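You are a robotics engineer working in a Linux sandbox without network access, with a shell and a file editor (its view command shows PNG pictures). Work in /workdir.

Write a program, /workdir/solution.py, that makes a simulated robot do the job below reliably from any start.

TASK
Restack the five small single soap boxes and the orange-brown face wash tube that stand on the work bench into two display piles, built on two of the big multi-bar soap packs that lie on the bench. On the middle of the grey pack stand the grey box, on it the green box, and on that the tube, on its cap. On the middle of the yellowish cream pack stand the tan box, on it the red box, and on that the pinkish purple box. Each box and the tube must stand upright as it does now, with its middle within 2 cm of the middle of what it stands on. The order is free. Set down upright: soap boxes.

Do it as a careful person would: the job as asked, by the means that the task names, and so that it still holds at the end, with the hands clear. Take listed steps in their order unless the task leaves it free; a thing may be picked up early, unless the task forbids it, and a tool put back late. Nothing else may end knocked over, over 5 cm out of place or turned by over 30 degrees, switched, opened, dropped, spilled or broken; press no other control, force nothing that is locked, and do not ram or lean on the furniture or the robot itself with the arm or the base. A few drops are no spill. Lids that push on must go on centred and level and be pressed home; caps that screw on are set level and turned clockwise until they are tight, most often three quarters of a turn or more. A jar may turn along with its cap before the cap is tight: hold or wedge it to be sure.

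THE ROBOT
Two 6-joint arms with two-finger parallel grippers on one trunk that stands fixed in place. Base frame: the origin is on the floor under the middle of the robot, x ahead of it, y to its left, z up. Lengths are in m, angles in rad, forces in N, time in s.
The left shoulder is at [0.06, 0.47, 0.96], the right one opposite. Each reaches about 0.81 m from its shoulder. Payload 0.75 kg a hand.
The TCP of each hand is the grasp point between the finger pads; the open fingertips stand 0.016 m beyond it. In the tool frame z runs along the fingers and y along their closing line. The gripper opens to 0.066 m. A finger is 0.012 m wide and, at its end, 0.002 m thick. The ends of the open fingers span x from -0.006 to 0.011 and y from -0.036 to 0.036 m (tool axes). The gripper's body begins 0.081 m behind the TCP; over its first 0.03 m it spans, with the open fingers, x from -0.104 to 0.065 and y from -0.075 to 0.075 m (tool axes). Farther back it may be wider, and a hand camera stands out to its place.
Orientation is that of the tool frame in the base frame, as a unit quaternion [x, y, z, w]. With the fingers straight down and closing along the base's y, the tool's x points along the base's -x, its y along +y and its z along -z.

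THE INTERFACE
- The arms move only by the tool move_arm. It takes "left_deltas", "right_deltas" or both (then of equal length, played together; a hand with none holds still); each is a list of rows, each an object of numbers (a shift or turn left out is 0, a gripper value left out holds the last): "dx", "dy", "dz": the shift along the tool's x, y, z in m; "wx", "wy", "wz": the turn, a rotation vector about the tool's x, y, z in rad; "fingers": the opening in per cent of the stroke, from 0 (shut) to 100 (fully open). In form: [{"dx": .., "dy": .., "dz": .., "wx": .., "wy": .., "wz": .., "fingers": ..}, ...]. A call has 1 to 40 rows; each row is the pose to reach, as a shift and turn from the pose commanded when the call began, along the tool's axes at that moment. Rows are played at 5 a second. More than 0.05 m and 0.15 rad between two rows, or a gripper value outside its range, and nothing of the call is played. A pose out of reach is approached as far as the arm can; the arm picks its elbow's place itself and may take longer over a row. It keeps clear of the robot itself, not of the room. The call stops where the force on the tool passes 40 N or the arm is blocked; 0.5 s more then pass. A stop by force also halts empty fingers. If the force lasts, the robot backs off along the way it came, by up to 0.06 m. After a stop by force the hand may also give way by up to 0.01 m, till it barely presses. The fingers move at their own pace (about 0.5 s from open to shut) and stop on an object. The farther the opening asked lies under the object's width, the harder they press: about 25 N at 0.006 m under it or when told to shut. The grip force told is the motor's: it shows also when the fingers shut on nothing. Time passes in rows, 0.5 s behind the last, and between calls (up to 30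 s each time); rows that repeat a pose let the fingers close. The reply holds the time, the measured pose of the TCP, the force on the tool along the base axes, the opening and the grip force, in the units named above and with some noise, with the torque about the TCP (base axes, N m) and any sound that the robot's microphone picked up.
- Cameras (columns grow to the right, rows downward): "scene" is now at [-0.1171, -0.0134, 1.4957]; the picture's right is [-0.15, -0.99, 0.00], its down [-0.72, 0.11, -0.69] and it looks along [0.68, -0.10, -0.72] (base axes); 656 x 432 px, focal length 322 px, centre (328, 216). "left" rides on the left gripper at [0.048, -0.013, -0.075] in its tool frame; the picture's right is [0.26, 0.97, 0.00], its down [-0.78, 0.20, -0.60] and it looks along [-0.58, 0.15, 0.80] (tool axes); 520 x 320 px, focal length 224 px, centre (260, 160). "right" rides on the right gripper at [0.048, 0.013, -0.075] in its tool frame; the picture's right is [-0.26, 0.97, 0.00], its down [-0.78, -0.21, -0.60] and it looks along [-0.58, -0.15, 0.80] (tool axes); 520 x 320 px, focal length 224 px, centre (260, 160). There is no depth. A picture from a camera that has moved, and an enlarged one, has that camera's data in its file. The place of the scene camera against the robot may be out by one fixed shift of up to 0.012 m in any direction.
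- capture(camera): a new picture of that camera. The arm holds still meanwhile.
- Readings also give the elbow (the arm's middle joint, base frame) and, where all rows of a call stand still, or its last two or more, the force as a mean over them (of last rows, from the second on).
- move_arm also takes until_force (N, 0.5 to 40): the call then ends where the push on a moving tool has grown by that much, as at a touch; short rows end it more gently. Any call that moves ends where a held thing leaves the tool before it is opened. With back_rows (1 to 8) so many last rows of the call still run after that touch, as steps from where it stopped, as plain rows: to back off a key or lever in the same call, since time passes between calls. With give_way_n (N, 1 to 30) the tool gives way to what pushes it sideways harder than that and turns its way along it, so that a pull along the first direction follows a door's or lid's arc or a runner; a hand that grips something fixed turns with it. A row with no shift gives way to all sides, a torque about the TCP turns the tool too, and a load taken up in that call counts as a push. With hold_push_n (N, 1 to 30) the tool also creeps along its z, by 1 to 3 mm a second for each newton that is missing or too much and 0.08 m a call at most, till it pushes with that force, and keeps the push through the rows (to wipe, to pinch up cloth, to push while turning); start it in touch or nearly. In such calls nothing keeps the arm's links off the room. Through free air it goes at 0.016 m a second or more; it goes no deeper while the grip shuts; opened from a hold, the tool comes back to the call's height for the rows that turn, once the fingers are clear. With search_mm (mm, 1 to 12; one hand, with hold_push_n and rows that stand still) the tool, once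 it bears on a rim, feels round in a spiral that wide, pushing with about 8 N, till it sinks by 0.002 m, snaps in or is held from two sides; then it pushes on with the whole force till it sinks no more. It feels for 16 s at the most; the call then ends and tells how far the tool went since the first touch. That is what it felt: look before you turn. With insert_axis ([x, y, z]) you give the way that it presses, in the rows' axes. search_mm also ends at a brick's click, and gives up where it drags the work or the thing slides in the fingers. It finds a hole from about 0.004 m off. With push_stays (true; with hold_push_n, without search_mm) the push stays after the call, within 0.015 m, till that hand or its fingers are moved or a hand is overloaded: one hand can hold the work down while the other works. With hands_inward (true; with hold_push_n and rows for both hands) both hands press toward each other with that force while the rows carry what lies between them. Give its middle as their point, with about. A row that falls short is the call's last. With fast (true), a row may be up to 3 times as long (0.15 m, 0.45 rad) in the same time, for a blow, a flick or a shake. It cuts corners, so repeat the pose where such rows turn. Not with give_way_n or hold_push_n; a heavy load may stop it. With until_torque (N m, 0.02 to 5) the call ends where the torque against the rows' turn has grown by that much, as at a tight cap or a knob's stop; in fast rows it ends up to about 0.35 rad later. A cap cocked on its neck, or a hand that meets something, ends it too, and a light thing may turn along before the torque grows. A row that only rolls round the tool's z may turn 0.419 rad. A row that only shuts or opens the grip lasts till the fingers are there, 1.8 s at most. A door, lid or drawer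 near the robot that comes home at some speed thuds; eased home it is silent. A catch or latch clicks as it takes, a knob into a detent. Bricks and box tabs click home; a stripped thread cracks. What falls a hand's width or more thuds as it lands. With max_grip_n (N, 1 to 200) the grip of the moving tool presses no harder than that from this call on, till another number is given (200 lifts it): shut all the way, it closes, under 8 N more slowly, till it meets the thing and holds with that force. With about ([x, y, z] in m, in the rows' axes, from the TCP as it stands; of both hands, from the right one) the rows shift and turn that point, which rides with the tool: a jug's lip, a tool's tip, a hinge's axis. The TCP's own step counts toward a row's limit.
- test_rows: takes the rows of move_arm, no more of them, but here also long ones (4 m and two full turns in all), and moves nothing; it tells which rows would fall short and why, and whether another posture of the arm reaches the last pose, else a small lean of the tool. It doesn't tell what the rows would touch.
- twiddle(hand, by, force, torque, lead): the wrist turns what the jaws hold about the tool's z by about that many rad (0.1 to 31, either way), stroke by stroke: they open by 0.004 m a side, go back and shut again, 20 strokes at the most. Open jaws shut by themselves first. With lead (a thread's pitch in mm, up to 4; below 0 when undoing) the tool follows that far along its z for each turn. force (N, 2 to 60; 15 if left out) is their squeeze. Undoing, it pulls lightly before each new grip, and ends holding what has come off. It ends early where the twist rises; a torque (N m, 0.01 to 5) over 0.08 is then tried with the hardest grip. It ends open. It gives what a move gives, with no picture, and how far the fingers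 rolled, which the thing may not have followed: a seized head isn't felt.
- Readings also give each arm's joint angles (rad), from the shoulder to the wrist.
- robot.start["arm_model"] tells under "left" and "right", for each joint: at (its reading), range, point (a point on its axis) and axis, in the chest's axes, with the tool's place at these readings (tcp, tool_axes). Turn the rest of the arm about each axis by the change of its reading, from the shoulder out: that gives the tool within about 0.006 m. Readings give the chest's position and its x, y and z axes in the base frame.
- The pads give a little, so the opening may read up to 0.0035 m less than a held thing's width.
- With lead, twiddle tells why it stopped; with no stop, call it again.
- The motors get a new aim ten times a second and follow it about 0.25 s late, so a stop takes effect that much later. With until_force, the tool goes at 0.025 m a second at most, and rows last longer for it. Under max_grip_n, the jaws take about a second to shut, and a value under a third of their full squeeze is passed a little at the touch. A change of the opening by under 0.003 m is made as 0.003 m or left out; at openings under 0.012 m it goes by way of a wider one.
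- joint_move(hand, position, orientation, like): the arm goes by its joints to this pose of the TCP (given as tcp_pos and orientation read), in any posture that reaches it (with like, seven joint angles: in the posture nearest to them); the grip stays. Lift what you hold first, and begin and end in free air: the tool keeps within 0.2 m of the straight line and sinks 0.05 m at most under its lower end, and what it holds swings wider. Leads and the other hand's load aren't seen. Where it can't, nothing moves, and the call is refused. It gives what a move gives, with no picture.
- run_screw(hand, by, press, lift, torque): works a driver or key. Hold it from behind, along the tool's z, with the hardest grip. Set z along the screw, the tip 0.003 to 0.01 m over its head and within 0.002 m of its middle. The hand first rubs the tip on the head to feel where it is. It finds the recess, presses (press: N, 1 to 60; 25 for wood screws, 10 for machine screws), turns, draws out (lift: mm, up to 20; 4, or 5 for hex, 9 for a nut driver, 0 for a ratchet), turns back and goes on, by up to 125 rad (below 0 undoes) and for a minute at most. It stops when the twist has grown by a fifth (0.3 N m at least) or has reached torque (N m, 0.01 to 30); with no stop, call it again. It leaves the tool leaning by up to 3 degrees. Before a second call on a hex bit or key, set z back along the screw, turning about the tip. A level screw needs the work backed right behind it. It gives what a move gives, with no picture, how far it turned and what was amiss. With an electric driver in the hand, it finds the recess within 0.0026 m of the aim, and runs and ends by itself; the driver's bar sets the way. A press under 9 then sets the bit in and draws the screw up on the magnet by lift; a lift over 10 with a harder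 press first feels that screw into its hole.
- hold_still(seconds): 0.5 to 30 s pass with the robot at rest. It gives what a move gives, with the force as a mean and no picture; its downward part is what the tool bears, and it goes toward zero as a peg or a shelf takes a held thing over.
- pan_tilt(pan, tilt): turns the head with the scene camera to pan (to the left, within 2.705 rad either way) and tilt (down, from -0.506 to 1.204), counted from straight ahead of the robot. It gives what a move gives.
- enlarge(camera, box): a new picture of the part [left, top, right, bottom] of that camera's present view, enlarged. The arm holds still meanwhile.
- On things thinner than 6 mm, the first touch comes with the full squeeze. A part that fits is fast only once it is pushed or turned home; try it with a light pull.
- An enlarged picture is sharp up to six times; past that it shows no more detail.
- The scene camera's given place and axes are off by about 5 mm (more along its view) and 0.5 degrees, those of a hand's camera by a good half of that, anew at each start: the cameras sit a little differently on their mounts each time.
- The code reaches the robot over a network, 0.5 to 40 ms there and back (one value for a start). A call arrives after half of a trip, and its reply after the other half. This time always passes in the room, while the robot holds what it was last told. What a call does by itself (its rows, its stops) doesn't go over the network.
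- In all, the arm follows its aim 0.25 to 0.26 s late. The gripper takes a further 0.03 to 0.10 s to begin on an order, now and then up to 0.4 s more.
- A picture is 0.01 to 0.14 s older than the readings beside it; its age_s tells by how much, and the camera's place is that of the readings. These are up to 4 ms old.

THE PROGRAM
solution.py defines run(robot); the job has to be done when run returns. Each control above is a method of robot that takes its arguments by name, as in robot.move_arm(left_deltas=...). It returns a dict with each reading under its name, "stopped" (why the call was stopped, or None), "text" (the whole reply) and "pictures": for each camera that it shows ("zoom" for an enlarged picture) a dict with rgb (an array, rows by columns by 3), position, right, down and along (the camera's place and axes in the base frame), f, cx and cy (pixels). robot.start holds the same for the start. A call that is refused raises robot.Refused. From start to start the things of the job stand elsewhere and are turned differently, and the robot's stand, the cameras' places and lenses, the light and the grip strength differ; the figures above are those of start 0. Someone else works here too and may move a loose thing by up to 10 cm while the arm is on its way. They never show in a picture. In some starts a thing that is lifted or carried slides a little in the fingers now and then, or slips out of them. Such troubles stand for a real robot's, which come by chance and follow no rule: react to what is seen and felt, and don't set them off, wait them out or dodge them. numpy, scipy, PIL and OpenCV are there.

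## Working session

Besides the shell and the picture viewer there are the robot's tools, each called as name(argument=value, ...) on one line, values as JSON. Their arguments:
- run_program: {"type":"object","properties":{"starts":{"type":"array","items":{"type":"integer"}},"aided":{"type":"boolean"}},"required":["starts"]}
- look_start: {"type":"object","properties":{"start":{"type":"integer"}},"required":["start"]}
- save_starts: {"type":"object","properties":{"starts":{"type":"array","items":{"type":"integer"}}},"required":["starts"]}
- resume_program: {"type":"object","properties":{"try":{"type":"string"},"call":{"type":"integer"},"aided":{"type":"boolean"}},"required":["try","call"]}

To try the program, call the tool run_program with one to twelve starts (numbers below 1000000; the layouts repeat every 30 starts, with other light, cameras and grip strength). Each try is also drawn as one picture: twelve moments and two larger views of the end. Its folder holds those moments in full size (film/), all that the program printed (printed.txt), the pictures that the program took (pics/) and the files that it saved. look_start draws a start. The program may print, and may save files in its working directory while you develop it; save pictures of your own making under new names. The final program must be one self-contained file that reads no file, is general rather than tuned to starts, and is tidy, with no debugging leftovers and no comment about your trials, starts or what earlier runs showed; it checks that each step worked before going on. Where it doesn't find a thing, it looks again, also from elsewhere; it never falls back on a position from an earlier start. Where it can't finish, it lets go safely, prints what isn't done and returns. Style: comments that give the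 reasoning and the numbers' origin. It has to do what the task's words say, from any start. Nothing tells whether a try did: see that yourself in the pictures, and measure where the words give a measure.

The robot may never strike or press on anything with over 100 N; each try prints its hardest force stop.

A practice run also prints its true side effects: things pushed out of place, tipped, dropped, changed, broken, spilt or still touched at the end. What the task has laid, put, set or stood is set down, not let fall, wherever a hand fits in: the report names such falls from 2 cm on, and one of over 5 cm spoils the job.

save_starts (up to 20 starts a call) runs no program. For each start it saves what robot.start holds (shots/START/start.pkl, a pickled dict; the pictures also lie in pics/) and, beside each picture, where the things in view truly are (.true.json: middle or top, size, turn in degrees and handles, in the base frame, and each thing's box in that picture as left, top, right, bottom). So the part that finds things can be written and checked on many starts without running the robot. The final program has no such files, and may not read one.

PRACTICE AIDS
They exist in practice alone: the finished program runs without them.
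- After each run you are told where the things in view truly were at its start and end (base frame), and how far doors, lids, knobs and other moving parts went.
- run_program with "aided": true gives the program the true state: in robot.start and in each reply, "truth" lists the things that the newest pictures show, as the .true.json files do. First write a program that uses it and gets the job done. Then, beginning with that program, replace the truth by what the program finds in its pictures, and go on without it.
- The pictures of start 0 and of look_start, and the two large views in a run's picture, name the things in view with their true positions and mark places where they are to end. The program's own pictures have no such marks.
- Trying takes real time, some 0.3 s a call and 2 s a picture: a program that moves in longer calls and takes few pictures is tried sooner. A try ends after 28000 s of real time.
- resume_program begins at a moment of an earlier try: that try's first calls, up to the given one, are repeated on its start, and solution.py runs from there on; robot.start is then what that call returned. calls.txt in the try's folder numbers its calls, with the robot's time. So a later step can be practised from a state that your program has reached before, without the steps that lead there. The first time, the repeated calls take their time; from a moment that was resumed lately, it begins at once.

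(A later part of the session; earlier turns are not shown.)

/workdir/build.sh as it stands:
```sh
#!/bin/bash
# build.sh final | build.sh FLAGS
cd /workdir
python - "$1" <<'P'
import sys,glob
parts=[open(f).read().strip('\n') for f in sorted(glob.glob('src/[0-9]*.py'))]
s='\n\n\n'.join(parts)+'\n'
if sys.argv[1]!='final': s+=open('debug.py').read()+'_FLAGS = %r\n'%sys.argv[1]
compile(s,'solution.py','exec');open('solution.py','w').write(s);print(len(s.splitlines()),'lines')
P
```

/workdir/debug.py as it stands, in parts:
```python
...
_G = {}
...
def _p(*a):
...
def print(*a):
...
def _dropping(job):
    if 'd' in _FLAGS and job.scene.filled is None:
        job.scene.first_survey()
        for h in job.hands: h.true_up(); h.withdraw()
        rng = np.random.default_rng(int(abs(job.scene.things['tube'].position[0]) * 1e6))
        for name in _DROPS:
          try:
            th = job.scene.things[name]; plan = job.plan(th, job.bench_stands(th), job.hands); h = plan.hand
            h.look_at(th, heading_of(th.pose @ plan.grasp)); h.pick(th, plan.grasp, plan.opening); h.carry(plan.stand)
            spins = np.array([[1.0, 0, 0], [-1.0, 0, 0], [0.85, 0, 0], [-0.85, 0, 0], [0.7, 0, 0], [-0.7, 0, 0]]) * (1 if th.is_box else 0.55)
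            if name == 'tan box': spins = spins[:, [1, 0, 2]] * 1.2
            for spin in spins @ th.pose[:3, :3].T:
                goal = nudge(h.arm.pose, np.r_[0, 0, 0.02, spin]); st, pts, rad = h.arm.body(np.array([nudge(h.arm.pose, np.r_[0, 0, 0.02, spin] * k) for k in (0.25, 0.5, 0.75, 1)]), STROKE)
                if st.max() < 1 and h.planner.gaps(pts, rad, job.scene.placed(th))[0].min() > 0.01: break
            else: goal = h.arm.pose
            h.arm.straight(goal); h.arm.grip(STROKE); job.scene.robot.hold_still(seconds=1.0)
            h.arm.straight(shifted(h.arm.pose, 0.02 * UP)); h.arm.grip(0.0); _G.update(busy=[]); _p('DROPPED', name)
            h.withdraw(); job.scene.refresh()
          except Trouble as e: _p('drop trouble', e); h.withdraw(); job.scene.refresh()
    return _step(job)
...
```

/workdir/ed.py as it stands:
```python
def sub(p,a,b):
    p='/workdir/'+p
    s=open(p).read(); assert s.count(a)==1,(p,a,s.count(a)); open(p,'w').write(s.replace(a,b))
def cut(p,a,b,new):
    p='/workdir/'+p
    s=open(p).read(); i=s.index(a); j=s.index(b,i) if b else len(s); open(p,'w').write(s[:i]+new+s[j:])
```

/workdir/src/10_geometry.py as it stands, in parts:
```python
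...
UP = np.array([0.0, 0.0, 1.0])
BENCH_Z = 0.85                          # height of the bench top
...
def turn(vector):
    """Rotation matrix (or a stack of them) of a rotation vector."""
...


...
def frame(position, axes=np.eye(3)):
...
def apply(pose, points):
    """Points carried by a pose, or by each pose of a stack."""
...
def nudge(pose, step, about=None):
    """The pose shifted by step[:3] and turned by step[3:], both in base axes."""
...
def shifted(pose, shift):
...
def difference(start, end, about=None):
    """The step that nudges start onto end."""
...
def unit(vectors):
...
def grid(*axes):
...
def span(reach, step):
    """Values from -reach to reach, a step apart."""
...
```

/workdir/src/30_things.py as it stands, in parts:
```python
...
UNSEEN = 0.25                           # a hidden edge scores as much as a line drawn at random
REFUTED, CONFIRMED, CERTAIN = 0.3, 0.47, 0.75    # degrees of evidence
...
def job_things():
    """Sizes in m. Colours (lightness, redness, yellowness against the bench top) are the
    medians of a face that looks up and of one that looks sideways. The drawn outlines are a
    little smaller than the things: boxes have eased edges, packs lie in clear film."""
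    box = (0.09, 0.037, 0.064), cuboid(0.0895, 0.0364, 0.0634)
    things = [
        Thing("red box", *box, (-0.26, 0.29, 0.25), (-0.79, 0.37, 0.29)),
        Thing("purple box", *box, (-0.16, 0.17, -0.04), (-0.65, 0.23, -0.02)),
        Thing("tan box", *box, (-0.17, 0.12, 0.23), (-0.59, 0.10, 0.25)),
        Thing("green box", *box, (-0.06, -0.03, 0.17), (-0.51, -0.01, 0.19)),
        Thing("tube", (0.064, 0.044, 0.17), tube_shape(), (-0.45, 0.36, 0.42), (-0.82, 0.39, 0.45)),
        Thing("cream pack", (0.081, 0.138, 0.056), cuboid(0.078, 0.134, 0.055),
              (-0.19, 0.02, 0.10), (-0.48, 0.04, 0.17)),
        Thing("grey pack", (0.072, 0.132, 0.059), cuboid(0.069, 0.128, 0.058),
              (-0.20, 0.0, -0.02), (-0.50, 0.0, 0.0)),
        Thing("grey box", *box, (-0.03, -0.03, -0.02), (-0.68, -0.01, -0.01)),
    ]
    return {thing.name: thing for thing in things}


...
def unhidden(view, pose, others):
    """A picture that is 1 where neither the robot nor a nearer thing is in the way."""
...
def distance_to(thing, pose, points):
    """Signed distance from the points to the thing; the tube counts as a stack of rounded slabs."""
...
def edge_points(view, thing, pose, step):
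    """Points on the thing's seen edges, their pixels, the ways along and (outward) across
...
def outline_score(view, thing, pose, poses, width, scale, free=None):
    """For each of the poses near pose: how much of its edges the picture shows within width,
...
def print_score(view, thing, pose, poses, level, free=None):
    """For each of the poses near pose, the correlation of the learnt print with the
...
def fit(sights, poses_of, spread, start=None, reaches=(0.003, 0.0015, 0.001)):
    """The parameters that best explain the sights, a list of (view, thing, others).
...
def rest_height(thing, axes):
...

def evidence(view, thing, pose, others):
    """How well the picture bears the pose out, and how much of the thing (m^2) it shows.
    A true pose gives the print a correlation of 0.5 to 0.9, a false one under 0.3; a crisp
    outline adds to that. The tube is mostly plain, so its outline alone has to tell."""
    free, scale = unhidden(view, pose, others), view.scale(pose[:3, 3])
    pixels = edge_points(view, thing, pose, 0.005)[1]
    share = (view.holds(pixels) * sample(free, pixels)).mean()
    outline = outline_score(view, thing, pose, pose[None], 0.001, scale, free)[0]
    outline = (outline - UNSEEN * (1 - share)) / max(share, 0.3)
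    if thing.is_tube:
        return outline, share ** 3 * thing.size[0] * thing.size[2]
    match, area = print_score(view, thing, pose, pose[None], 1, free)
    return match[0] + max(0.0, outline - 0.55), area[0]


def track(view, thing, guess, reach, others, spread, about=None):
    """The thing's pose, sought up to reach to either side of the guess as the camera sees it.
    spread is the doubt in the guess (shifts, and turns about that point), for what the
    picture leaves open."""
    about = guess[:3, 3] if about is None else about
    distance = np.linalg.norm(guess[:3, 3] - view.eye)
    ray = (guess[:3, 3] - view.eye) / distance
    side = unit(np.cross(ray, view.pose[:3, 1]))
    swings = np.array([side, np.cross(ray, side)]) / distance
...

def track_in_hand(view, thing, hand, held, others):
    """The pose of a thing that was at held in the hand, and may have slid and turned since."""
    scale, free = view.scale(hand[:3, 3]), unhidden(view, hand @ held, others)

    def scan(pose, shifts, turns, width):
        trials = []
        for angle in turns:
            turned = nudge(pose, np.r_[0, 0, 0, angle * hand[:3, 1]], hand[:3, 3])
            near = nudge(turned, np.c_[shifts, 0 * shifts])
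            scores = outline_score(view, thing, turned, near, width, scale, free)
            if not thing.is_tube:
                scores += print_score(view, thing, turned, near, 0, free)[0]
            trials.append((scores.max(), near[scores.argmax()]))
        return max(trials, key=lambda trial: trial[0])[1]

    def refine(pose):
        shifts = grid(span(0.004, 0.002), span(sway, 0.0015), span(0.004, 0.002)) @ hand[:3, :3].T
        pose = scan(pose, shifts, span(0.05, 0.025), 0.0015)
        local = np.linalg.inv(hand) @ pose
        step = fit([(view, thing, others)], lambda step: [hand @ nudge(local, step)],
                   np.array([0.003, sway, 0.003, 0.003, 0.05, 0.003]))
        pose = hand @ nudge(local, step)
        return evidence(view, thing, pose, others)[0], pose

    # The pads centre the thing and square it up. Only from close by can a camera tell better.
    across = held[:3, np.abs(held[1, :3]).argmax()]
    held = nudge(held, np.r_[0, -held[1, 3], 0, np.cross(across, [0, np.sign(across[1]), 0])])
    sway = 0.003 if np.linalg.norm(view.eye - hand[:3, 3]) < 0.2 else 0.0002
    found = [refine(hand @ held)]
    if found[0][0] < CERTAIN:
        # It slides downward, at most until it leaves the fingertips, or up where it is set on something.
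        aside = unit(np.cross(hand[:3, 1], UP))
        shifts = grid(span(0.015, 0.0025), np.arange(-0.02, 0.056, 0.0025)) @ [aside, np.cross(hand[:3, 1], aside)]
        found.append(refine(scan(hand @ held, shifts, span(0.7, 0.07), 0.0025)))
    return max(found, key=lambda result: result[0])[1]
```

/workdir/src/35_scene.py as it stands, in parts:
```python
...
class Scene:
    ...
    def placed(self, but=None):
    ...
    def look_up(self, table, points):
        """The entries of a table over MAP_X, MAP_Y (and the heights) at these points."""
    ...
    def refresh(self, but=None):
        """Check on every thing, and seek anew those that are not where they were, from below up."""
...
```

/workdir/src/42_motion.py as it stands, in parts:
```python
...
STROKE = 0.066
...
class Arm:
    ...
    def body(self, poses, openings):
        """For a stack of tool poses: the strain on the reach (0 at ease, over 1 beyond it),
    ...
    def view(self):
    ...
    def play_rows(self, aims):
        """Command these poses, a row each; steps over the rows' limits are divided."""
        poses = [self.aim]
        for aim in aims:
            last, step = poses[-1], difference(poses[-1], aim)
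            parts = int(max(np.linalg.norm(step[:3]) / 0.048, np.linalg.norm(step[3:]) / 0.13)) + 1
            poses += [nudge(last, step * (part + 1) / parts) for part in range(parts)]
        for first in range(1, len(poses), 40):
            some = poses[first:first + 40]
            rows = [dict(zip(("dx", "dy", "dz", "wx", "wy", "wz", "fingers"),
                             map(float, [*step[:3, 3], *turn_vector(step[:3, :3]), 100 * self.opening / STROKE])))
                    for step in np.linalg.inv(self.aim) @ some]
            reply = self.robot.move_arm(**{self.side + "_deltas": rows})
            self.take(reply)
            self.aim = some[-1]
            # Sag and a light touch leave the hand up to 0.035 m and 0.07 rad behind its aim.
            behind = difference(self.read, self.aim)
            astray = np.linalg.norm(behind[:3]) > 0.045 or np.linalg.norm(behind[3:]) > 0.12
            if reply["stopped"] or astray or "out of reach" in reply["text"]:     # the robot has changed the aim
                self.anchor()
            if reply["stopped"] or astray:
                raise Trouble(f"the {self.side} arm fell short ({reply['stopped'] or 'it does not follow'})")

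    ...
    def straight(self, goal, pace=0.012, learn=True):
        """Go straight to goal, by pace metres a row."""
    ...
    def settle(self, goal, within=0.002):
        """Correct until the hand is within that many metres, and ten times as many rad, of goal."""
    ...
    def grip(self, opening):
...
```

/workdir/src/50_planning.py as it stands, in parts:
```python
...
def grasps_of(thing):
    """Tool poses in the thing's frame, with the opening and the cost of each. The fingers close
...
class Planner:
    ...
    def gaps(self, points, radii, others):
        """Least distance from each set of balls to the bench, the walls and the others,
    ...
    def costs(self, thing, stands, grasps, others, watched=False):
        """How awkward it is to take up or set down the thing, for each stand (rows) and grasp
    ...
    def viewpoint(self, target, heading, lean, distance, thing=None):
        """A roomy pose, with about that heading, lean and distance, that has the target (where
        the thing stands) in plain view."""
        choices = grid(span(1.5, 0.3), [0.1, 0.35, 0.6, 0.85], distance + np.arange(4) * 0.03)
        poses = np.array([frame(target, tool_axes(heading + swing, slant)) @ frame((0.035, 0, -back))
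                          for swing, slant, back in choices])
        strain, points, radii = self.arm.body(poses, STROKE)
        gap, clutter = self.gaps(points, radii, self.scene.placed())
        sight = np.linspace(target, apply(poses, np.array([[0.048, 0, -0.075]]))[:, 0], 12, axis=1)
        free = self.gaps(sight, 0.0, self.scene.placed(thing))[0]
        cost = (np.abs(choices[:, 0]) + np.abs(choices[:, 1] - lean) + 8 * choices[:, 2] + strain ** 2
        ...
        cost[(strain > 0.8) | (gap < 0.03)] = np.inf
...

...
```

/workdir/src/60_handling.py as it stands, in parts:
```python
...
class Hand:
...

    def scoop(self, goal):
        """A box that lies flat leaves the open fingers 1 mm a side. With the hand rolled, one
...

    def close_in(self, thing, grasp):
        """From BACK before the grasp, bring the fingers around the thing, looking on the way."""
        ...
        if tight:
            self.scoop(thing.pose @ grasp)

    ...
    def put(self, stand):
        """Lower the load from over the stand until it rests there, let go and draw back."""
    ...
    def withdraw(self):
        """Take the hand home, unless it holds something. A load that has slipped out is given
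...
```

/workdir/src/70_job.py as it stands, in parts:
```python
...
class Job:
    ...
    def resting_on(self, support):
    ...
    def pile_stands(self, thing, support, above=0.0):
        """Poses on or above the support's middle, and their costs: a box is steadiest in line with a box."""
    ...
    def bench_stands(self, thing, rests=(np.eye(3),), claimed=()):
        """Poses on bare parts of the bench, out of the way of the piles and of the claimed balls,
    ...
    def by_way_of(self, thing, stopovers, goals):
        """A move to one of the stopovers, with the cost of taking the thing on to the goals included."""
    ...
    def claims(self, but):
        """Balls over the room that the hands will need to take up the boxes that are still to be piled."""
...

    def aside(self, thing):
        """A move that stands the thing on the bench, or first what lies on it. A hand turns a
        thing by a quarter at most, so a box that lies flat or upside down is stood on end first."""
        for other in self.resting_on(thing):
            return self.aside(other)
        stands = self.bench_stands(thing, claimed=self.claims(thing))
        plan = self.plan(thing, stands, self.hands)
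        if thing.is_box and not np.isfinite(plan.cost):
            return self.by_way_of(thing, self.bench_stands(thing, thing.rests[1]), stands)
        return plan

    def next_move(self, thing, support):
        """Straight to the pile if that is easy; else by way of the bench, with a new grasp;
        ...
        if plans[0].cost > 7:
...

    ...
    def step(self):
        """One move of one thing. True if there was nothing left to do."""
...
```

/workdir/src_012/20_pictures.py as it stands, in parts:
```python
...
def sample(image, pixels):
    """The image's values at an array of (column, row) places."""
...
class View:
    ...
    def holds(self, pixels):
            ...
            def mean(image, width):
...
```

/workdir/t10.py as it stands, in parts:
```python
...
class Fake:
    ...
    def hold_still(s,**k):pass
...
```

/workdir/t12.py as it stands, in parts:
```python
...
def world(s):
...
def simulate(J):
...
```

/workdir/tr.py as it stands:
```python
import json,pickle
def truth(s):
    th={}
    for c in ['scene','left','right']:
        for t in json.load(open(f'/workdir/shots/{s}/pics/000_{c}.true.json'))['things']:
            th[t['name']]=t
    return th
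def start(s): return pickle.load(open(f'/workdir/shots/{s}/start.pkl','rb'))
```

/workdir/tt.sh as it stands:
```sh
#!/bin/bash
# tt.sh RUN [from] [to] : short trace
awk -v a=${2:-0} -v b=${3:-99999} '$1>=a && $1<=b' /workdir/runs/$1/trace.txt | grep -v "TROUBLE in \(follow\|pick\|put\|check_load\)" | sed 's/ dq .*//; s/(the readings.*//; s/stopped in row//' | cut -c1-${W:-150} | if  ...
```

```bash
cd /workdir; export OMP_NUM_THREADS=1 OPENBLAS_NUM_THREADS=1; cp -r src src_014; python - <<'E'
from ed import *
cut('src/30_things.py','def evidence(','def track(','''def evidence(view, thing, pose, others):
    """How well the picture bears the pose out, and how much of the thing (m^2) it shows.
    A true pose gives the print a correlation of 0.5 to 0.9, a false one under 0.3; a crisp
    outline adds to that. The tube is mostly plain, so there the outline has the first word."""
    free, scale = unhidden(view, pose, others), view.scale(pose[:3, 3])
    pixels = edge_points(view, thing, pose, 0.005)[1]
    share = (view.holds(pixels) * sample(free, pixels)).mean()
    outline = outline_score(view, thing, pose, pose[None], 0.001, scale, free)[0]
    outline = (outline - UNSEEN * (1 - share)) / max(share, 0.3)
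    (match,), (area,) = print_score(view, thing, pose, pose[None], 1, free)
    if thing.is_tube:
        return outline + 0.6 * (match - 0.55) * area / (area + 1e-3), share ** 3 * thing.size[0] * thing.size[2]
    return match + max(0.0, outline - 0.55), area


''')
cut('src/30_things.py','def track_in_hand(',None,'''def track_in_hand(view, thing, hand, held, others):
    """The pose of a thing that was at held in the hand, and may have slid and turned since."""
    scale, free = view.scale(hand[:3, 3]), unhidden(view, hand @ held, others)
    # The pads centre the thing and square it up, except that the tube may spin on its narrow
    # sides. Only from close by can a camera tell better than the pads.
    axis = np.abs(held[1, :3]).argmax()
    spin = 0.5 * (thing.is_tube and axis == 0)
    square_up = np.cross(held[:3, axis], [0, np.sign(held[1, axis]), 0]) * (spin == 0)
    held = nudge(held, np.r_[0, -held[1, 3], 0, square_up])
    sway = 0.003 if np.linalg.norm(view.eye - hand[:3, 3]) < 0.2 else 0.0002

    def spun(pose, angle):
        return pose @ frame((0, 0, 0), turn(angle * UP))

    def scan(pose, shifts, swings, spins, width):
        trials = []
        for swing, angle in grid(swings, spins):
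            turned = nudge(spun(pose, angle), np.r_[0, 0, 0, swing * hand[:3, 1]], hand[:3, 3])
            near = nudge(turned, np.c_[shifts, 0 * shifts])
            scores = (outline_score(view, thing, turned, near, width, scale, free)
                      + print_score(view, thing, turned, near, 0, free)[0])
            trials.append((scores.max(), near[scores.argmax()]))
        return max(trials, key=lambda trial: trial[0])[1]

    def refine(pose):
        shifts = grid(span(0.004, 0.002), span(sway, 0.0015), span(0.004, 0.002)) @ hand[:3, :3].T
        local = np.linalg.inv(hand) @ scan(pose, shifts, span(0.05, 0.025), span(spin, 0.125), 0.0015)

        def poses_of(step):
            return [hand @ spun(nudge(local, step[:6]), step[6])]

        pose, = poses_of(fit([(view, thing, others)], poses_of,
                             np.array([0.003, sway, 0.003, 0.003, 0.05, 0.003, 0.001 + spin / 5])))
        return evidence(view, thing, pose, others)[0], pose

    found = [refine(hand @ held)]
    if found[0][0] < CERTAIN:
        # It slides downward, at most until it leaves the fingertips, or up where it is set on something.
        aside = unit(np.cross(hand[:3, 1], UP))
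        shifts = grid(span(0.015, 0.0025), np.arange(-0.02, 0.056, 0.0025)) @ [aside, np.cross(hand[:3, 1], aside)]
        found.append(refine(scan(hand @ held, shifts, span(0.7, 0.07), span(0.7 * spin, 0.35), 0.0025)))
    return max(found, key=lambda result: result[0])[1]
''')
E
python t30.py 0 & python t30.py 1; wait; python t30b.py 6
```

```text
199 median 1.8426992813580187 >6 5 >10 5 tilt>4 5 time 0.7244929907908991
belief good [0.51, 0.77, 1.06, 1.19] bad [0.21, 0.51, 0.58, 0.61]
print1 good [0.25, 0.43, 0.71, 0.88] bad [0.07, 0.27, 0.48, 0.54]
print0 good [0.28, 0.49, 0.72, 0.91] bad [0.43, 0.71, 0.86, 0.89]
75 012_start11 330 [-4.  -1.8  3.6] dt 5.1 (0) b0.52 m0.66 m0 0.75 a12 
194 013_start31 633 [ -5.3   0.6 -10.9] dt -9.2 (79) b0.33 m0.27 m0 0.45 a59 X
206 013_start31 716 [-2.3  1.3 13.2] dt 2.3 (1) b0.61 m0.17 m0 0.42 a61 X
213 013_start36 57 [-6.4 -3.1  8.1] dt 27.7 (0) b0.53 m0.39 m0 0.82 a1 
214 013_start36 59 [  8.2  13.5 -48.2] dt 4.3 (1) b0.13 m0.54 m0 0.89 a3 
249 014_start36 60 [-8.8 -7.6 12.2] dt 27.7 (0) b0.51 m0.00 m0 0.71 a1 
```

```bash
cd /workdir; cat replay.py t12.py t10.py
```

```text
# replays a logged run call by call (arguments ignored) and stops at a given call
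import sys,os,pickle,cv2,numpy as np
class Stop(BaseException): pass
class Replay:
    class Refused(Exception): pass
    def __init__(s,run,until):
        s.L,s.start=pickle.load(open(f'/workdir/runs/{run}/log.pkl','rb'));s.n=0;s.until=until
    def __getattr__(s,k):
        def f(**kw):
            if s.n>=s.until: raise Stop()
            k0,kw0,d=s.L[s.n];s.n+=1
            if k0!=k: raise Stop('diverged at %d: %s for %s'%(s.n,k,k0))
            d=dict(d)
            if d.get('pictures'): d['pictures']={c:dict(p,rgb=cv2.imdecode(p['rgb'],1)) for c,p in d['pictures'].items()}
            return d
        return f
# offline planning on all layouts
from t10 import *
from tr import truth,start
import os,sys
def clutter(s):
    f=f'pics/clut{s}.pkl'
    if not os.path.exists(f):
        S=Scene(Fake(load(s)),[]);S.aim_head();S.first_survey();pickle.dump((S.clutter.astype(np.float32),S.on_bench,S.walls,S.plain.pose),open(f,'wb'))
    return pickle.load(open(f,'rb'))
class R:
    Refused=KeyError
def world(s):
    r=R();r.start=start(s);J=Job(r);S=J.scene;T=truth(s)
    S.clutter,S.on_bench,S.walls,p=clutter(min(s,11));S.plain=R();S.plain.eye=p[:3,3]
    for n,t in S.things.items(): t.pose=tframe(T[TRUE[n]])
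    if s>11:
        S.clutter=S.clutter*0+1;S.walls=(-.72,.7);S.on_bench=((MAP_X[:,None]>min(t.position[0] for t in S.things.values())-.05)&(np.abs(MAP_Y)<.7)).astype(np.uint8)
    return J
def simulate(J):
    S=J.scene;out=[]
    for h in J.hands:
        h.true_up=lambda:0;h.cur=h.home;h.arm.width=.037
        def look(th,hd,ln=.4,h=h):
            V=h.planner.viewpoint(th.position,hd,.4,.11,th);h.bad='' if h.planner.route(h.home,V) is not None else 'A';h.cur=V;return True
        def pick(th,g,o,h=h):
            if h.planner.route(h.cur,th.pose@g@frame((0,0,-BACK))) is None: h.bad+='B'
        h.look_at=look;h.pick=pick
    for k in range(10):
        st=J.open_steps()
        if not st: return out
        try: p=J.fetch(st)
        except Trouble as e: return out+[str(e)]
        h,th=p.hand,p.thing;c=h.planner.costs(th,p.stands[0],(p.grasp[None],np.array([p.opening]),0),S.placed(th),True)[:,0]+p.stands[1];stand=p.stands[0][c.argmin()]
        H0=th.pose@p.grasp;H1=stand@p.grasp
        if h.planner.route(frame(LIFT*UP)@H0,frame(HOVER*UP)@H1,th,np.linalg.inv(p.grasp)) is None: h.bad+='C'
        th.pose=stand;J.tried=[]
        if h.planner.route(H1@frame((0,0,-BACK)),h.home) is None: h.bad+='D'
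        out.append('%s %s%s%3d %4.1f%s'%(th.name[:4],h.arm.side[0],'>' if len(p.stands[0])==48 else '_',np.degrees(np.arcsin(-H0[2,0])),p.cost,h.bad))
    return out+['LOOP']
if __name__=='__main__':
  for s in (map(int,sys.argv[1:]) if sys.argv[1:] else range(30)):
    t0=time.time();print('%2d'%s,'|'.join(simulate(world(s))),'%.0fs'%(time.time()-t0))
# survey against stored pictures: zooms are cut from the stored close-ups
from lib import *
import time,sys
CAM=pickle.load(open('cam2.pkl','rb'));np.set_printoptions(suppress=True,linewidth=200,precision=1)
class Fake:
    def __init__(s,L): s.L=L
    def pan_tilt(s,**k):pass
    def hold_still(s,**k):pass
    def capture(s,**k):return s.L[2][1]
    def enlarge(s,camera,box):
        c=s.L[2][1]['pictures']['scene'];k=656/(box[2]-box[0]);o=dict(c,f=c['f']*k,cx=(c['cx']-box[0])*k,cy=(c['cy']-box[1])*k)
        out=np.zeros((432,656,3),np.uint8)
        for p in [c]+[r['pictures']['zoom'] for t,r,_ in s.L if t=='tile' or (t.startswith('obj') and k>3)]:
            a=o['f']/p['f'];M=np.array([[a,0,o['cx']-.5-a*(p['cx']-.5)],[0,a,o['cy']-.5-a*(p['cy']-.5)]])
            cv2.warpAffine(p['rgb'],M,(656,432),out,cv2.INTER_CUBIC,cv2.BORDER_TRANSPARENT)
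        return {'pictures':{'zoom':dict(o,rgb=out)}}
if __name__=='__main__':
  ims=[];SC={}
  for s in range(12):
    L=load(s);TR={t['name']:t for t in L[2][1]['truth']};S=Scene(Fake(L),[]);t0=time.time();S.aim_head();S.first_survey()
    C=CAM[s]@np.linalg.inv(S.plain.pose)
    E=np.array([(C@t.pose-tframe(TR[TRUE[n]]))[:3,3]*1e3 if t.pose is not None else [999]*3 for n,t in S.things.items()])
    print(s,'score',np.round([t.score for t in S.things.values()],2).tolist(),'err z',E[:,2].mean().round(1),'tilt %.2f'%np.degrees(tilt(C)),'max',np.abs(E-E.mean(0)).max().round(1),np.round(S.walls,2).tolist(),'%.0fs'%(time.time()-t0))
    h=(S.clutter<0).sum(2);im=np.dstack([np.clip(h*20,0,255),S.on_bench*60+150*np.any([distance_to(t,p,CELLS[:,:,2])<0 for t,p in S.placed()],0),S.was_bare*80]).astype(np.uint8)[::-1,::-1];ims.append(im.copy())
  mont(ims,'pics/a.png',4,2.5)
```

```bash
cd /workdir; export OMP_NUM_THREADS=1 OPENBLAS_NUM_THREADS=1; python - <<'E'
from ed import *
sub('src/42_motion.py','''            # Sag and a light touch leave the hand up to 0.035 m and 0.07 rad behind its aim.
            behind = difference(self.read, self.aim)
            astray = np.linalg.norm(behind[:3]) > 0.045 or np.linalg.norm(behind[3:]) > 0.12''',
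'''            # Friction and a load leave the outstretched hand up to 0.05 m and 0.1 rad behind its aim.
            behind = difference(self.read, self.aim)
            astray = np.linalg.norm(behind[:3]) > 0.07 or np.linalg.norm(behind[3:]) > 0.17''')
sub('src/50_planning.py','choices = grid(span(1.5, 0.3), [0.1','choices = grid(span(3.0, 0.3), [0.1')
cut('src/60_handling.py','    def scoop(','    def close_in(','''    def scoop(self, thing, goal):
        """A box that lies flat leaves the open fingers 1 mm a side. With the hand rolled, one
        finger comes down 6 mm beside it and pushes it a little; then the other swings down over
        its edge. The hand rolls to the side where it has more room."""
        def stops(across):
            tip = goal[:3, 3] + across * STROKE / 2 + 0.016 * goal[:3, 2]
            return np.array([nudge(goal, np.r_[out * across + rise * UP, roll * np.cross(UP, across)], tip)
                             for out, rise, roll in ((0.006, 0.036, 0.25), (0.006, 0.017, 0.25), (-0.003, 0.017, 0.25),
                                                     (-0.005, 0.017, 0.0), (-0.005, 0.0, 0.0))])

        def room(poses):
            strain, points, radii = self.arm.body(poses[:3], STROKE)
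            return np.min(self.planner.gaps(points, radii, self.scene.placed(thing))) - 0.02 * strain.max() ** 4

        for stop in max(stops(goal[:3, 1]), stops(-goal[:3, 1]), key=room):
            self.arm.straight(stop, 0.008)
            self.arm.settle(stop)

''')
sub('src/60_handling.py','self.scoop(thing.pose @ grasp)','self.scoop(thing, thing.pose @ grasp)')
E
cat > t31.py <<'E'
# offline: one thing toppled near its place or near its pile
from t12 import *
def topple(J,rng):
    S=J.scene;name=rng.choice(['tube','grey box','green box','tan box','red box','purple box']);th=S.things[name]
    pile=[p for p in J.piles if th in p][0];k=pile.index(th)
    for lower,sup in zip(pile[1:k],pile): lower.pose=J.pile_stands(lower,sup)[0][0]
    rests=[r for g in th.rests[1:] for r in g]+([turn([np.pi,0,0])] if th.is_box else []);ri=rng.integers(len(rests));rest=rests[ri]
    while True:
        c=th.position+(pile[0].position-th.position)*rng.uniform(0,1)+rng.normal(0,.04,3)
        P=frame((c[0],c[1],BENCH_Z+rest_height(th,rest)),turn(rng.uniform(0,7)*UP)@rest);pts=apply(P,th.spots)
        if min(distance_to(o,w,pts).min() for o,w in S.placed(th))>.003 and S.look_up(S.clutter,pts).min()>0 and S.look_up(S.on_bench,P[:3,3]): break
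    th.pose=P;return '%s r%d (%.2f %.2f)'%(name,ri,*P[:2,3])
if __name__=='__main__':
  for s in range(int(sys.argv[1]),int(sys.argv[2])):
    t0=time.time();J=world(s%12);d=topple(J,np.random.default_rng(s));print('%2d'%s,d,'|'.join(simulate(J)),'%.0fs'%(time.time()-t0),flush=True)
E
sed -i 's/for k in range(10):/for k in range(14):/' t12.py
python t31.py 0 14 > a.txt 2>&1 & python t31.py 14 28 > b.txt 2>&1; wait; cat a.txt b.txt | sed 's/  */ /g'
```

```text
 0 purple box r3 (0.49 -0.40) grey l> 29 9.1|gree l> 37 2.0|purp r_-15 12.9|purp r> -7 4.0|tube l> 67 4.5 19s
 1 green box r2 (0.47 0.19) tan r> 22 1.8|red r> 22 3.8|purp r> 37 0.7|gree l_ 52 21.5|gree l> -7 3.6|tube l> 67 2.2 26s
 2 purple box r1 (0.54 -0.39) grey l> 15 8.8|gree l> 15 0.8|purp r> -7 5.4|tube l> 59 22.9 9s
 3 red box r0 (0.48 -0.20) grey l> 45 1.9|gree l> 52 0.9|red r> -7 5.0|purp r_ 22 28.6|purp r> 67 7.5|tube l> 67 2.8 10s
 4 red box r4 (0.44 -0.27) grey l> 52 3.2|gree l> 52 1.2|tube l_ 7 6.5|tube l> 75 1.1|nothing that is left can be found and reached 25s
 5 red box r4 (0.46 -0.30) grey r> 37 3.4|gree r> 59 5.1|red r_-15 20.4|red r> -7 2.9|purp r> 52 0.6|tube l> 75 1.9 23s
 6 green box r2 (0.37 0.17) tan l> 52 4.6|red r> 45 1.0|purp r> 52 0.8|gree l_-15 14.2|gree l>-14 5.6|tube l> 75 1.0 29s
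 7 purple box r3 (0.49 -0.41) grey r> 37 8.8|gree l> 52 1.8|purp r_-15 11.5|purp r> -7 4.3|tube l> 75 1.1 24s
 8 red box r1 (0.64 -0.26) grey l> 45 4.8|gree l_ 15 4.2|gree l> 52 2.7|red r>-22 8.2|purp r> 52 3.1|tube l> 82 4.7 12s
 9 green box r4 (0.31 0.23) tan r> 22 1.6|red r> 29 0.5|purp r> 29 9.9|gree l_ 60 19.0|gree l> -7 4.1|tube l> 59 3.0 33s
10 red box r4 (0.39 -0.09) grey l> 15 1.4|gree l> 45 0.9|red r_-29 16.9|red r> -7 3.6|purp r_ 7 10.9|purp r> 52 2.5|tube l> 75 1.1 23s
11 tube r0 (0.54 0.30) tan r> 45 4.0|red r> 52 2.4|purp r> 59 15.9|tube l>-12 8.8 9s
12 tan box r1 (0.43 -0.21) grey l> 29 9.1|gree l> 37 2.0|tan r> -7 5.4|red r> 37 4.4|purp r> 52 0.6|tube l> 67 4.5 8s
13 purple box r4 (0.38 -0.16) grey l> 45 1.7|gree l> 29 2.4|purp r_-15 12.5D|purp r> -7 4.2|tube l> 67 2.2 15s
14 tube r1 (0.59 0.28) tan r> 37 2.3|red r_ 15 3.1|red r> 45 0.8|purp r_ 7 8.3|purp r> 52 1.2|nothing that is left can be found and reached 18s
15 purple box r3 (0.64 -0.16) grey l> 45 1.9|gree l> 52 0.9|tube l> 67 2.8|nothing that is left can be found and reached 13s
16 tan box r2 (0.52 -0.09) grey l> 52 3.2|gree l> 52 1.2|tube l_ 7 6.5|tube l> 75 1.1|nothing that is left can be found and reached 33s
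17 red box r4 (0.49 -0.37) grey r> 37 3.4|gree r> 59 5.1|red r_ 60 19.1|red r> -7 2.9|purp r> 52 0.6|tube l> 75 1.9 21s
18 purple box r1 (0.49 -0.22) grey l> 22 2.4|gree l> 29 1.4|purp r_ 22 6.4|purp r> -7 4.0|tube l> 75 1.0 14s
19 tan box r2 (0.41 -0.18) grey r> 45 5.0|gree l> 52 1.2|tan r_-15 17.6|tan r>-14 5.4|red r> 22 1.0|purp r> 45 1.2|tube l> 75 1.1 25s
20 purple box r1 (0.60 -0.29) grey l> 45 4.8|gree l_ 15 4.2|gree l> 52 2.7|purp r>-14 5.8|tube l> 82 4.7 10s
21 grey box r3 (0.38 0.05) tan r> 22 1.6|red r> 29 0.5|purp r> 29 9.9|grey r_-15 16.1|grey r> -7 6.0|gree l> 52 1.7|tube l> 59 3.0 46s
22 red box r1 (0.36 -0.13) grey l> 15 1.4|gree l> 45 0.9|red r> -7 4.9|purp r_ 7 10.9|purp r> 52 2.5|tube l> 75 1.1 14s
23 tube r1 (0.56 0.28) tan r> 45 4.0|red r> 52 2.4|purp r> 59 15.9|nothing that is left can be found and reached 8s
24 green box r1 (0.45 0.06) tan r> 22 2.4|red r> 29 3.4|purp r> 45 1.1|gree l_ 30 8.4|gree l> -7 5.7|tube l> 67 4.5 27s
25 tan box r0 (0.39 -0.02) grey l> 45 1.7|tan r>-14 5.8|gree l> 29 2.4|red r> 22 4.1|purp r> 37 0.7|tube l> 67 2.2 5s
26 purple box r2 (0.61 -0.25) grey l> 15 8.8|gree l> 15 0.8|purp r_-15 15.8|purp r> -7 4.6|tube l> 59 22.9 27s
27 tube r1 (0.54 0.44) tan r_ 15 4.8|tan r> 59 3.5|red r> 59 5.1|purp r_ 22 28.3|purp r> 67 7.2|tube l>-12 8.8 18s
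```

```bash
cd /workdir; export OMP_NUM_THREADS=1 OPENBLAS_NUM_THREADS=1; cat > t32.py <<'E'
from t31 import *
for s in (4,14,15,16,23):
    J=world(s%12);d=topple(J,np.random.default_rng(s));th=J.scene.things[d.rsplit(' r',1)[0]];G=grasps_of(th);o=J.scene.placed(th)
    print(s,d,'axes',th.pose[:3,0].round(2).tolist(),th.pose[:3,2].round(2).tolist(),'near',[(t.name,int(1e3*distance_to(t,w,apply(th.pose,th.spots)).min())) for t,w in o if distance_to(t,w,apply(th.pose,th.spots)).min()<.06])
    for h in J.hands:
        c=h.planner.costs(th,th.pose[None],G,o)[0];print('  ',h.arm.side,np.isfinite(c).sum(),c.min().round(1))
    st=J.bench_stands(th)
    if th.is_tube: p=J.by_way_of(th,J.bench_stands(th,th.rests[1]),st);print('   via lying',p.cost)
E
python t32.py
```

```text
4 red box r4 (0.44 -0.27) axes [0.23, 0.97, 0.0] [0.0, -0.0, -1.0] near [('purple box', 21), ('tan box', 41), ('cream pack', 23)]
   left 0 inf
   right 15 3.7
14 tube r1 (0.59 0.28) axes [-0.92, -0.4, 0.0] [0.4, -0.91, -0.09] near []
   left 24 2.1
   right 0 inf
   via lying 18.012888284912652
15 purple box r3 (0.64 -0.16) axes [0.69, -0.73, 0.0] [0.73, 0.69, 0.0] near [('tan box', 41), ('cream pack', 37)]
   left 0 inf
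   right 0 inf
16 tan box r2 (0.52 -0.09) axes [0.99, 0.15, 0.0] [0.15, -0.99, 0.0] near [('cream pack', 3), ('grey pack', 42)]
   left 0 inf
   right 0 inf
23 tube r1 (0.56 0.28) axes [-0.97, 0.23, 0.0] [-0.23, -0.97, -0.09] near [('grey pack', 5), ('grey box', 49)]
   left 24 2.7
   right 0 inf
   via lying 18.333672483894937
```

```bash
cd /workdir; export OMP_NUM_THREADS=1 OPENBLAS_NUM_THREADS=1; python - <<'E'
from ed import *
cut('src/70_job.py','    def aside(','    def next_move(','''    def aside(self, thing):
        """A move that stands the thing on the bench, or first what lies on it. A hand turns a
        thing by a quarter at most, so a box that lies flat or upside down is stood on end first,
        and a tube whose cap points the wrong way is laid down the other way round."""
        for other in self.resting_on(thing):
            return self.aside(other)
        stands = self.bench_stands(thing, claimed=self.claims(thing))
        plan = self.plan(thing, stands, self.hands)
        return plan if np.isfinite(plan.cost) else self.by_way_of(thing, self.bench_stands(thing, thing.rests[1]), stands)

''')
cut('debug.py','            spins = np.array','            h.withdraw(); job.scene.refresh()\n          except','''            if th.is_box:
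                h.put(plan.stand); h.arm.grip(STROKE); H = h.arm.pose; H = shifted(H, th.position + 0.04 * UP - H[:3, 3]); h.arm.straight(H)
                way = H[:3, 1] * np.sign(H[:3, 1] @ (np.array([0.42, H[1, 3], 0]) - H[:3, 3]))
                h.arm.straight(shifted(H, 0.05 * way), 0.008, False); h.arm.straight(shifted(H, 0.05 * way + 0.05 * UP))
            else:
                for spin in np.array([[1.0, 0, 0], [-1.0, 0, 0], [0, 1, 0], [0, -1, 0]]) * 0.65 @ th.pose[:3, :3].T:
                    goal = nudge(h.arm.pose, np.r_[0, 0, 0.0, spin]); st, pts, rad = h.arm.body(np.array([nudge(h.arm.pose, np.r_[0, 0, 0.0, spin] * k) for k in (0.25, 0.5, 0.75, 1)]), STROKE)
                    if st.max() < 1 and h.planner.gaps(pts, rad, job.scene.placed(th))[0].min() > 0.01: break
                else: goal = h.arm.pose
                h.arm.straight(goal); h.arm.grip(STROKE); job.scene.robot.hold_still(seconds=1.0)
                h.arm.straight(shifted(h.arm.pose, 0.02 * UP)); h.arm.grip(0.0)
            _G.update(busy=[]); _p('DROPPED', name)
''')
sub('debug.py',"th = job.scene.things[name]; plan = job.plan(th, job.bench_stands(th), job.hands); h = plan.hand","th = job.scene.things[name]; plan = job.plan(th, job.bench_stands(th), job.hands); h = plan.hand; _G['R'].truth.pop(name, None)")
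E
./build.sh xd
```

```text
1970 lines
```

run_program(starts=[36,39,42,44], aided=true)

```text
start 36: the program ran to its end; ended at 736 s after 678 calls; force stops 0; side effects: clay tube tipped; picture: runs/015_start36/film.png
truly, at the start (base frame, m): menthol soap box middle [0.346, 0.163, 0.882], turned 90.0 degrees; dusty rose soap pack middle [0.54, 0.15, 0.879], turned 142.0 degrees; shea soap box middle [0.354, -0.096, 0.882], turned 90.0 degrees; dusty lemon soap pack middle [0.465, -0.083, 0.878], turned -35.0 degrees; aloe soap box middle [0.43, 0.189, 0.882], turned 90.0 degrees; tulsi soap box middle [0.365, -0.331, 0.882], turned 90.0 degrees; honey soap box middle [0.457, -0.426, 0.882], turned 90.0 degrees; clay face wash tube middle [0.513, 0.37, 0.935], turned -134.0 degrees
truly, at the end (base frame, m): menthol soap box middle [0.543, 0.148, 0.941], turned 150.0 degrees; dusty rose soap pack middle [0.54, 0.15, 0.879], turned 142.0 degrees; shea soap box middle [0.468, -0.081, 0.938], turned 86.0 degrees; dusty lemon soap pack middle [0.465, -0.083, 0.878], turned -35.0 degrees; aloe soap box middle [0.545, 0.147, 1.005], turned 127.0 degrees; tulsi soap box middle [0.47, -0.08, 1.002], turned -109.0 degrees; honey soap box middle [0.475, -0.081, 1.066], turned -109.0 degrees; clay face wash tube middle [0.352, 0.415, 0.866], turned -23.0 degrees
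truly, parts that move: stamp's sprung foot slides from 0 (shut) to 12 (open) mm: -0 at the start, -0 to -0 on the way, -0 at the end; scan key slides from 0 (shut) to 2 (open) mm: -0 at the start, -0 to -0 on the way, -0 at the end; print key slides from 0 (shut) to 2 (open) mm: -0 at the start, -0 to -0 on the way, -0 at the end; spray bottle trigger turns from 0 (shut) to 20 (open) degrees: -0 at the start, -0 to -0 on the way, -0 at the end; kitchen scale tare button slides from 0 (shut) to 2 (open) mm: -0 at the start, -0 to -0 on the way, -0 at the end; top pedestal drawer slides from 0 (shut) to 455 (open) mm: 0 at the start, 0 to 0 on the way, 0 at the end
Trouble: the left arm fell short (stopped in row 7 (left hand): the held thing left the tool; the commanded pose is now the measured one).
Trouble: nothing that is left can be found and reached.
Trouble: nothing that is left can be found and reached.
Trouble: nothing that is left can be found and reached.
Trouble: nothing that is left can be found and reached.
Trouble: nothing that is left can be found and reached.
Trouble: nothing that is left can be found and reached.
Trouble: nothing that is left can be found and reached.
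Not done: the tube is not seen to stand on the green box.

start 39: the program ran to its end; ended at 639 s after 612 calls; force stops 0; side effects: clay tube tipped; clay tube was dropped, not set down; picture: runs/015_start39/film.png
truly, at the start (base frame, m): menthol soap box middle [0.463, 0.02, 0.882], turned 90.0 degrees; dusty rose soap pack middle [0.444, 0.153, 0.879], turned 7.0 degrees; shea soap box middle [0.394, -0.071, 0.882], turned 90.0 degrees; dusty lemon soap pack middle [0.502, -0.137, 0.878], turned 165.0 degrees; aloe soap box middle [0.342, 0.218, 0.882], turned 90.0 degrees; tulsi soap box middle [0.361, -0.282, 0.882], turned 90.0 degrees; honey soap box middle [0.507, -0.362, 0.882], turned 90.0 degrees; clay face wash tube middle [0.445, 0.452, 0.935], turned 172.0 degrees; shelf care card middle [0.62, -0.27, 0.85], turned -90.0 degrees; sticky herbal soap pack middle [0.68, -0.08, 0.878], turned 90.0 degrees
truly, at the end (base frame, m): menthol soap box middle [0.445, 0.153, 0.941], turned 61.0 degrees; dusty rose soap pack middle [0.444, 0.153, 0.879], turned 7.0 degrees; shea soap box middle [0.506, -0.136, 0.938], turned 68.0 degrees; dusty lemon soap pack middle [0.502, -0.137, 0.878], turned 165.0 degrees; aloe soap box middle [0.445, 0.151, 1.005], turned -104.0 degrees; tulsi soap box middle [0.508, -0.137, 1.002], turned 60.0 degrees; honey soap box middle [0.509, -0.137, 1.066], turned -135.0 degrees; clay face wash tube middle [0.475, 0.265, 0.866], turned 37.0 degrees
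truly, parts that move: stamp's sprung foot slides from 0 (shut) to 12 (open) mm: -0 at the start, -0 to -0 on the way, -0 at the end; label printer lid turns from 0 (shut) to 105 (open) degrees: -0 at the start, -0 to -0 on the way, -0 at the end; spray bottle trigger turns from 0 (shut) to 20 (open) degrees: -0 at the start, -0 to -0 on the way, -0 at the end; top pedestal drawer slides from 0 (shut) to 455 (open) mm: 0 at the start, 0 to 0 on the way, 0 at the end; scan key slides from 0 (shut) to 2 (open) mm: -0 at the start, -0 to -0 on the way, -0 at the end; kitchen scale tare button slides from 0 (shut) to 2 (open) mm: -0 at the start, -0 to -0 on the way, -0 at the end
Trouble: nothing that is left can be found and reached.
Trouble: nothing that is left can be found and reached.
Trouble: nothing that is left can be found and reached.
Trouble: nothing that is left can be found and reached.
Trouble: nothing that is left can be found and reached.
Trouble: nothing that is left can be found and reached.
Trouble: nothing that is left can be found and reached.
Not done: the tube is not seen to stand on the green box.

start 42: the program ran to its end; ended at 299 s after 311 calls; force stops 0; side effects: clay tube tipped; picture: runs/015_start42/film.png
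truly, at the start (base frame, m): menthol soap box middle [0.427, 0.17, 0.882], turned 90.0 degrees; dusty rose soap pack middle [0.532, 0.174, 0.879], turned -157.0 degrees; shea soap box middle [0.346, -0.061, 0.882], turned 90.0 degrees; dusty lemon soap pack middle [0.514, -0.081, 0.878], turned 47.0 degrees; aloe soap box middle [0.316, 0.168, 0.882], turned 90.0 degrees; tulsi soap box middle [0.419, -0.353, 0.882], turned 90.0 degrees; honey soap box middle [0.516, -0.305, 0.882], turned 90.0 degrees; clay face wash tube middle [0.425, 0.358, 0.935], turned 74.0 degrees
truly, at the end (base frame, m): menthol soap box middle [0.424, 0.017, 0.882], turned 105.0 degrees; dusty rose soap pack middle [0.547, 0.145, 0.879], turned -157.0 degrees; shea soap box middle [0.379, -0.233, 0.882], turned 150.0 degrees; dusty lemon soap pack middle [0.514, -0.081, 0.878], turned 47.0 degrees; aloe soap box middle [0.316, 0.168, 0.882], turned 90.0 degrees; tulsi soap box middle [0.419, -0.353, 0.882], turned 90.0 degrees; honey soap box middle [0.516, -0.305, 0.882], turned 90.0 degrees; clay face wash tube middle [0.48, 0.284, 0.877], turned 88.0 degrees
truly, parts that move: stamp's sprung foot slides from 0 (shut) to 12 (open) mm: -0 at the start, -0 to -0 on the way, -0 at the end; print key slides from 0 (shut) to 2 (open) mm: -0 at the start, -0 to -0 on the way, -0 at the end; scan key slides from 0 (shut) to 2 (open) mm: -0 at the start, -0 to -0 on the way, -0 at the end
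Trouble: no camera shows how the tube is held.
Trouble: no camera shows how the tube is held.
Trouble: no camera shows how the tube is held.
Trouble: no camera shows how the tube is held.
Trouble: no camera shows how the tube is held.
Trouble: no camera shows how the tube is held.
Trouble: no camera shows how the tube is held.
Not done: the grey box is not seen to stand on the grey pack.
Not done: the green box is not seen to stand on the grey box.
Not done: the tube is not seen to stand on the green box.
Not done: the tan box is not seen to stand on the cream pack.
Not done: the red box is not seen to stand on the tan box.
Not done: the purple box is not seen to stand on the red box.

start 44: the program ran to its end; ended at 123 s after 111 calls; force stops 0; side effects: clay tube tipped; clay tube was dropped, not set down; picture: runs/015_start44/film.png
truly, at the start (base frame, m): menthol soap box middle [0.399, 0.17, 0.882], turned 90.0 degrees; dusty rose soap pack middle [0.491, 0.131, 0.879], turned -10.0 degrees; shea soap box middle [0.372, -0.119, 0.882], turned 90.0 degrees; dusty lemon soap pack middle [0.483, -0.113, 0.878], turned -84.0 degrees; aloe soap box middle [0.34, 0.306, 0.882], turned 90.0 degrees; tulsi soap box middle [0.319, -0.183, 0.882], turned 90.0 degrees; honey soap box middle [0.495, -0.38, 0.882], turned 90.0 degrees; clay face wash tube middle [0.451, 0.512, 0.935], turned 121.0 degrees; shelf care card middle [0.62, -0.22, 0.85], turned -90.0 degrees
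truly, at the end (base frame, m): menthol soap box middle [0.399, 0.17, 0.882], turned 90.0 degrees; dusty rose soap pack middle [0.562, 0.131, 0.879], turned -14.0 degrees; shea soap box middle [0.372, -0.119, 0.882], turned 90.0 degrees; dusty lemon soap pack middle [0.483, -0.113, 0.878], turned -84.0 degrees; aloe soap box middle [0.34, 0.306, 0.882], turned 90.0 degrees; tulsi soap box middle [0.319, -0.183, 0.882], turned 90.0 degrees; honey soap box middle [0.495, -0.38, 0.882], turned 90.0 degrees; clay face wash tube middle [0.393, 0.526, 0.866], turned 147.0 degrees
truly, parts that move: stamp's sprung foot slides from 0 (shut) to 12 (open) mm: -0 at the start, -0 to -0 on the way, -0 at the end; label printer lid turns from 0 (shut) to 105 (open) degrees: -0 at the start, -0 to -0 on the way, -0 at the end
Traceback (most recent call last):
  File "solution.py", line 1964, in run
    try: _run(R)
         ~~~~^^^
  File "solution.py", line 1858, in run
    Job(robot).run()
    ~~~~~~~~~~~~~~^^
  File "solution.py", line 1845, in run
    if self.step():
       ~~~~~~~~~^^
  File "solution.py", line 1944, in _dropping
    h.look_at(th, heading_of(th.pose @ plan.grasp)); h.pick(th, plan.grasp, plan.opening); h.carry(plan.stand)
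    ^^^^^^^^^
AttributeError: 'NoneType' object has no attribute 'look_at'
```

```bash
cd /workdir; for s in 44 42; do W=170 ./tt.sh 015_start$s; echo; done
```

```text
 53  68.5 PICK left tube lean 75 head -58 [  0.   0. -15.] 0.066
 72  91.1 DROPPED tube
 76  98.9 !! truth: tube moved [0.45, 0.525, 0.989] -> [0.393, 0.526, 0.866] yaw 119.0->147.0 tilt 95
 89  98.9   find tube 1.18 err [-3.3 -1.5  1.3] tilt 95/95.4 [0.393, 0.526, 0.866] 95
 94 110.9 PICK left grey box lean 15 head -90 [0. 0. 0.] 0.055
 96 113.8 !! truth: grey pack moved [0.491, 0.131, 0.879] -> [0.562, 0.131, 0.879] yaw -10.0->-14.0 tilt 0
 97 113.8   still grey pack b0.01 a91 err [-71.    0.1   0. ] tilt 0/0.0
 97 113.8 drop trouble the grey pack is no longer where it was
106 119.8   still grey pack b0.01 a100 err [-71.    0.1   0. ] tilt 0/0.0
111 119.8   find grey pack 1.08 err [ 0.1 -0.4  0. ] tilt 0/0.0 [0.562, 0.131, 0.879] 0
111 119.8 SAYS Traceback (most recent call last):
111 119.8 real 196 s, cpu 36 s, pictures 75, mem 604

 50  72.4 PICK left tube lean 68 head -106 [0. 0. 5.] 0.066
 69  97.7 DROPPED tube
 70  97.7 !! truth: tube moved [0.425, 0.356, 0.993] -> [0.385, 0.341, 0.942] yaw 120.0->119.0 tilt 27
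 74  97.7   still tube b0.18 a87 err [42.9 16.  50.3] tilt 27/0.3
 83  97.7   find tube 1.33 err [ 6.2  3.1 -7. ] tilt 27/0.0 [0.386, 0.341, 0.942] 27
 86 117.4 !! truth: tube moved [0.386, 0.341, 0.942] -> [0.415, 0.097, 0.937] yaw 119.0->-89.0 tilt 11
 88 117.4   still grey box b0.01 a82 err [  5.9 141.9  -0.3] tilt 0/0.0
 88 117.4 drop trouble the grey box is no longer where it was
 93 117.4   still tube b-0.24 a109 err [-22.8 247.1  -2. ] tilt 11/0.0
 96 117.4   still grey box b0.01 a82 err [  5.9 142.9  -0.3] tilt 0/0.0
115 117.4   find grey box 1.00 err [ 0.4  1.8 -0.3] tilt 0/0.0 [0.422, 0.025, 0.882] 0
118 117.4   find tube 1.19 err [18.7  1.3 -2. ] tilt 12/0.0 [0.416, 0.095, 0.937] 12
122 141.2 PICK right tan box lean 15 head 90 [0. 0. 0.] 0.066
138 158.5 PUT [ 400.  -200.   881.7]
155 176.8 DROPPED tan box
160 183.3   still tan box b0.09 a57 err [18.6 29.6 -0.3] tilt 0/0.0
184 183.3   find tan box 1.04 err [-0.2 -0.  -0.3] tilt 0/0.0 [0.379, -0.233, 0.882] 0
198 212.4 !! truth: tube moved [0.417, 0.089, 0.938] -> [0.45, 0.318, 0.962] yaw -89.0->125.0 tilt 42
200 216.6 !! truth: tube moved [0.45, 0.318, 0.962] -> [0.46, 0.306, 0.919] yaw 125.0->122.0 tilt 53
200 216.6 SAYS Trouble: no camera shows how the tube is held.
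213 223.8 SAYS Trouble: no camera shows how the tube is held.
226 230.3 SAYS Trouble: no camera shows how the tube is held.
239 237.2 SAYS Trouble: no camera shows how the tube is held.
252 243.9 !! truth: tube moved [0.46, 0.305, 0.918] -> [0.462, 0.307, 0.924] yaw 121.0->120.0 tilt 55
252 243.9 SAYS Trouble: no camera shows how the tube is held.
265 250.8 !! truth: tube moved [0.461, 0.308, 0.923] -> [0.461, 0.304, 0.916] yaw 120.0->121.0 tilt 56
265 250.8 SAYS Trouble: no camera shows how the tube is held.
278 257.6 !! truth: tube moved [0.461, 0.304, 0.916] -> [0.461, 0.307, 0.918] yaw 121.0->121.0 tilt 54
278 257.6 SAYS Trouble: no camera shows how the tube is held.
311 298.6 SAYS Not done: the grey box is not seen to stand on the grey pack.
311 298.6 SAYS Not done: the green box is not seen to stand on the grey box.
311 298.6 SAYS Not done: the tube is not seen to stand on the green box.
311 298.6 SAYS Not done: the tan box is not seen to stand on the cream pack.
311 298.6 SAYS Not done: the red box is not seen to stand on the tan box.
311 298.6 SAYS Not done: the purple box is not seen to stand on the red box.
311 298.6 real 496 s, cpu 106 s, pictures 216, mem 769
```

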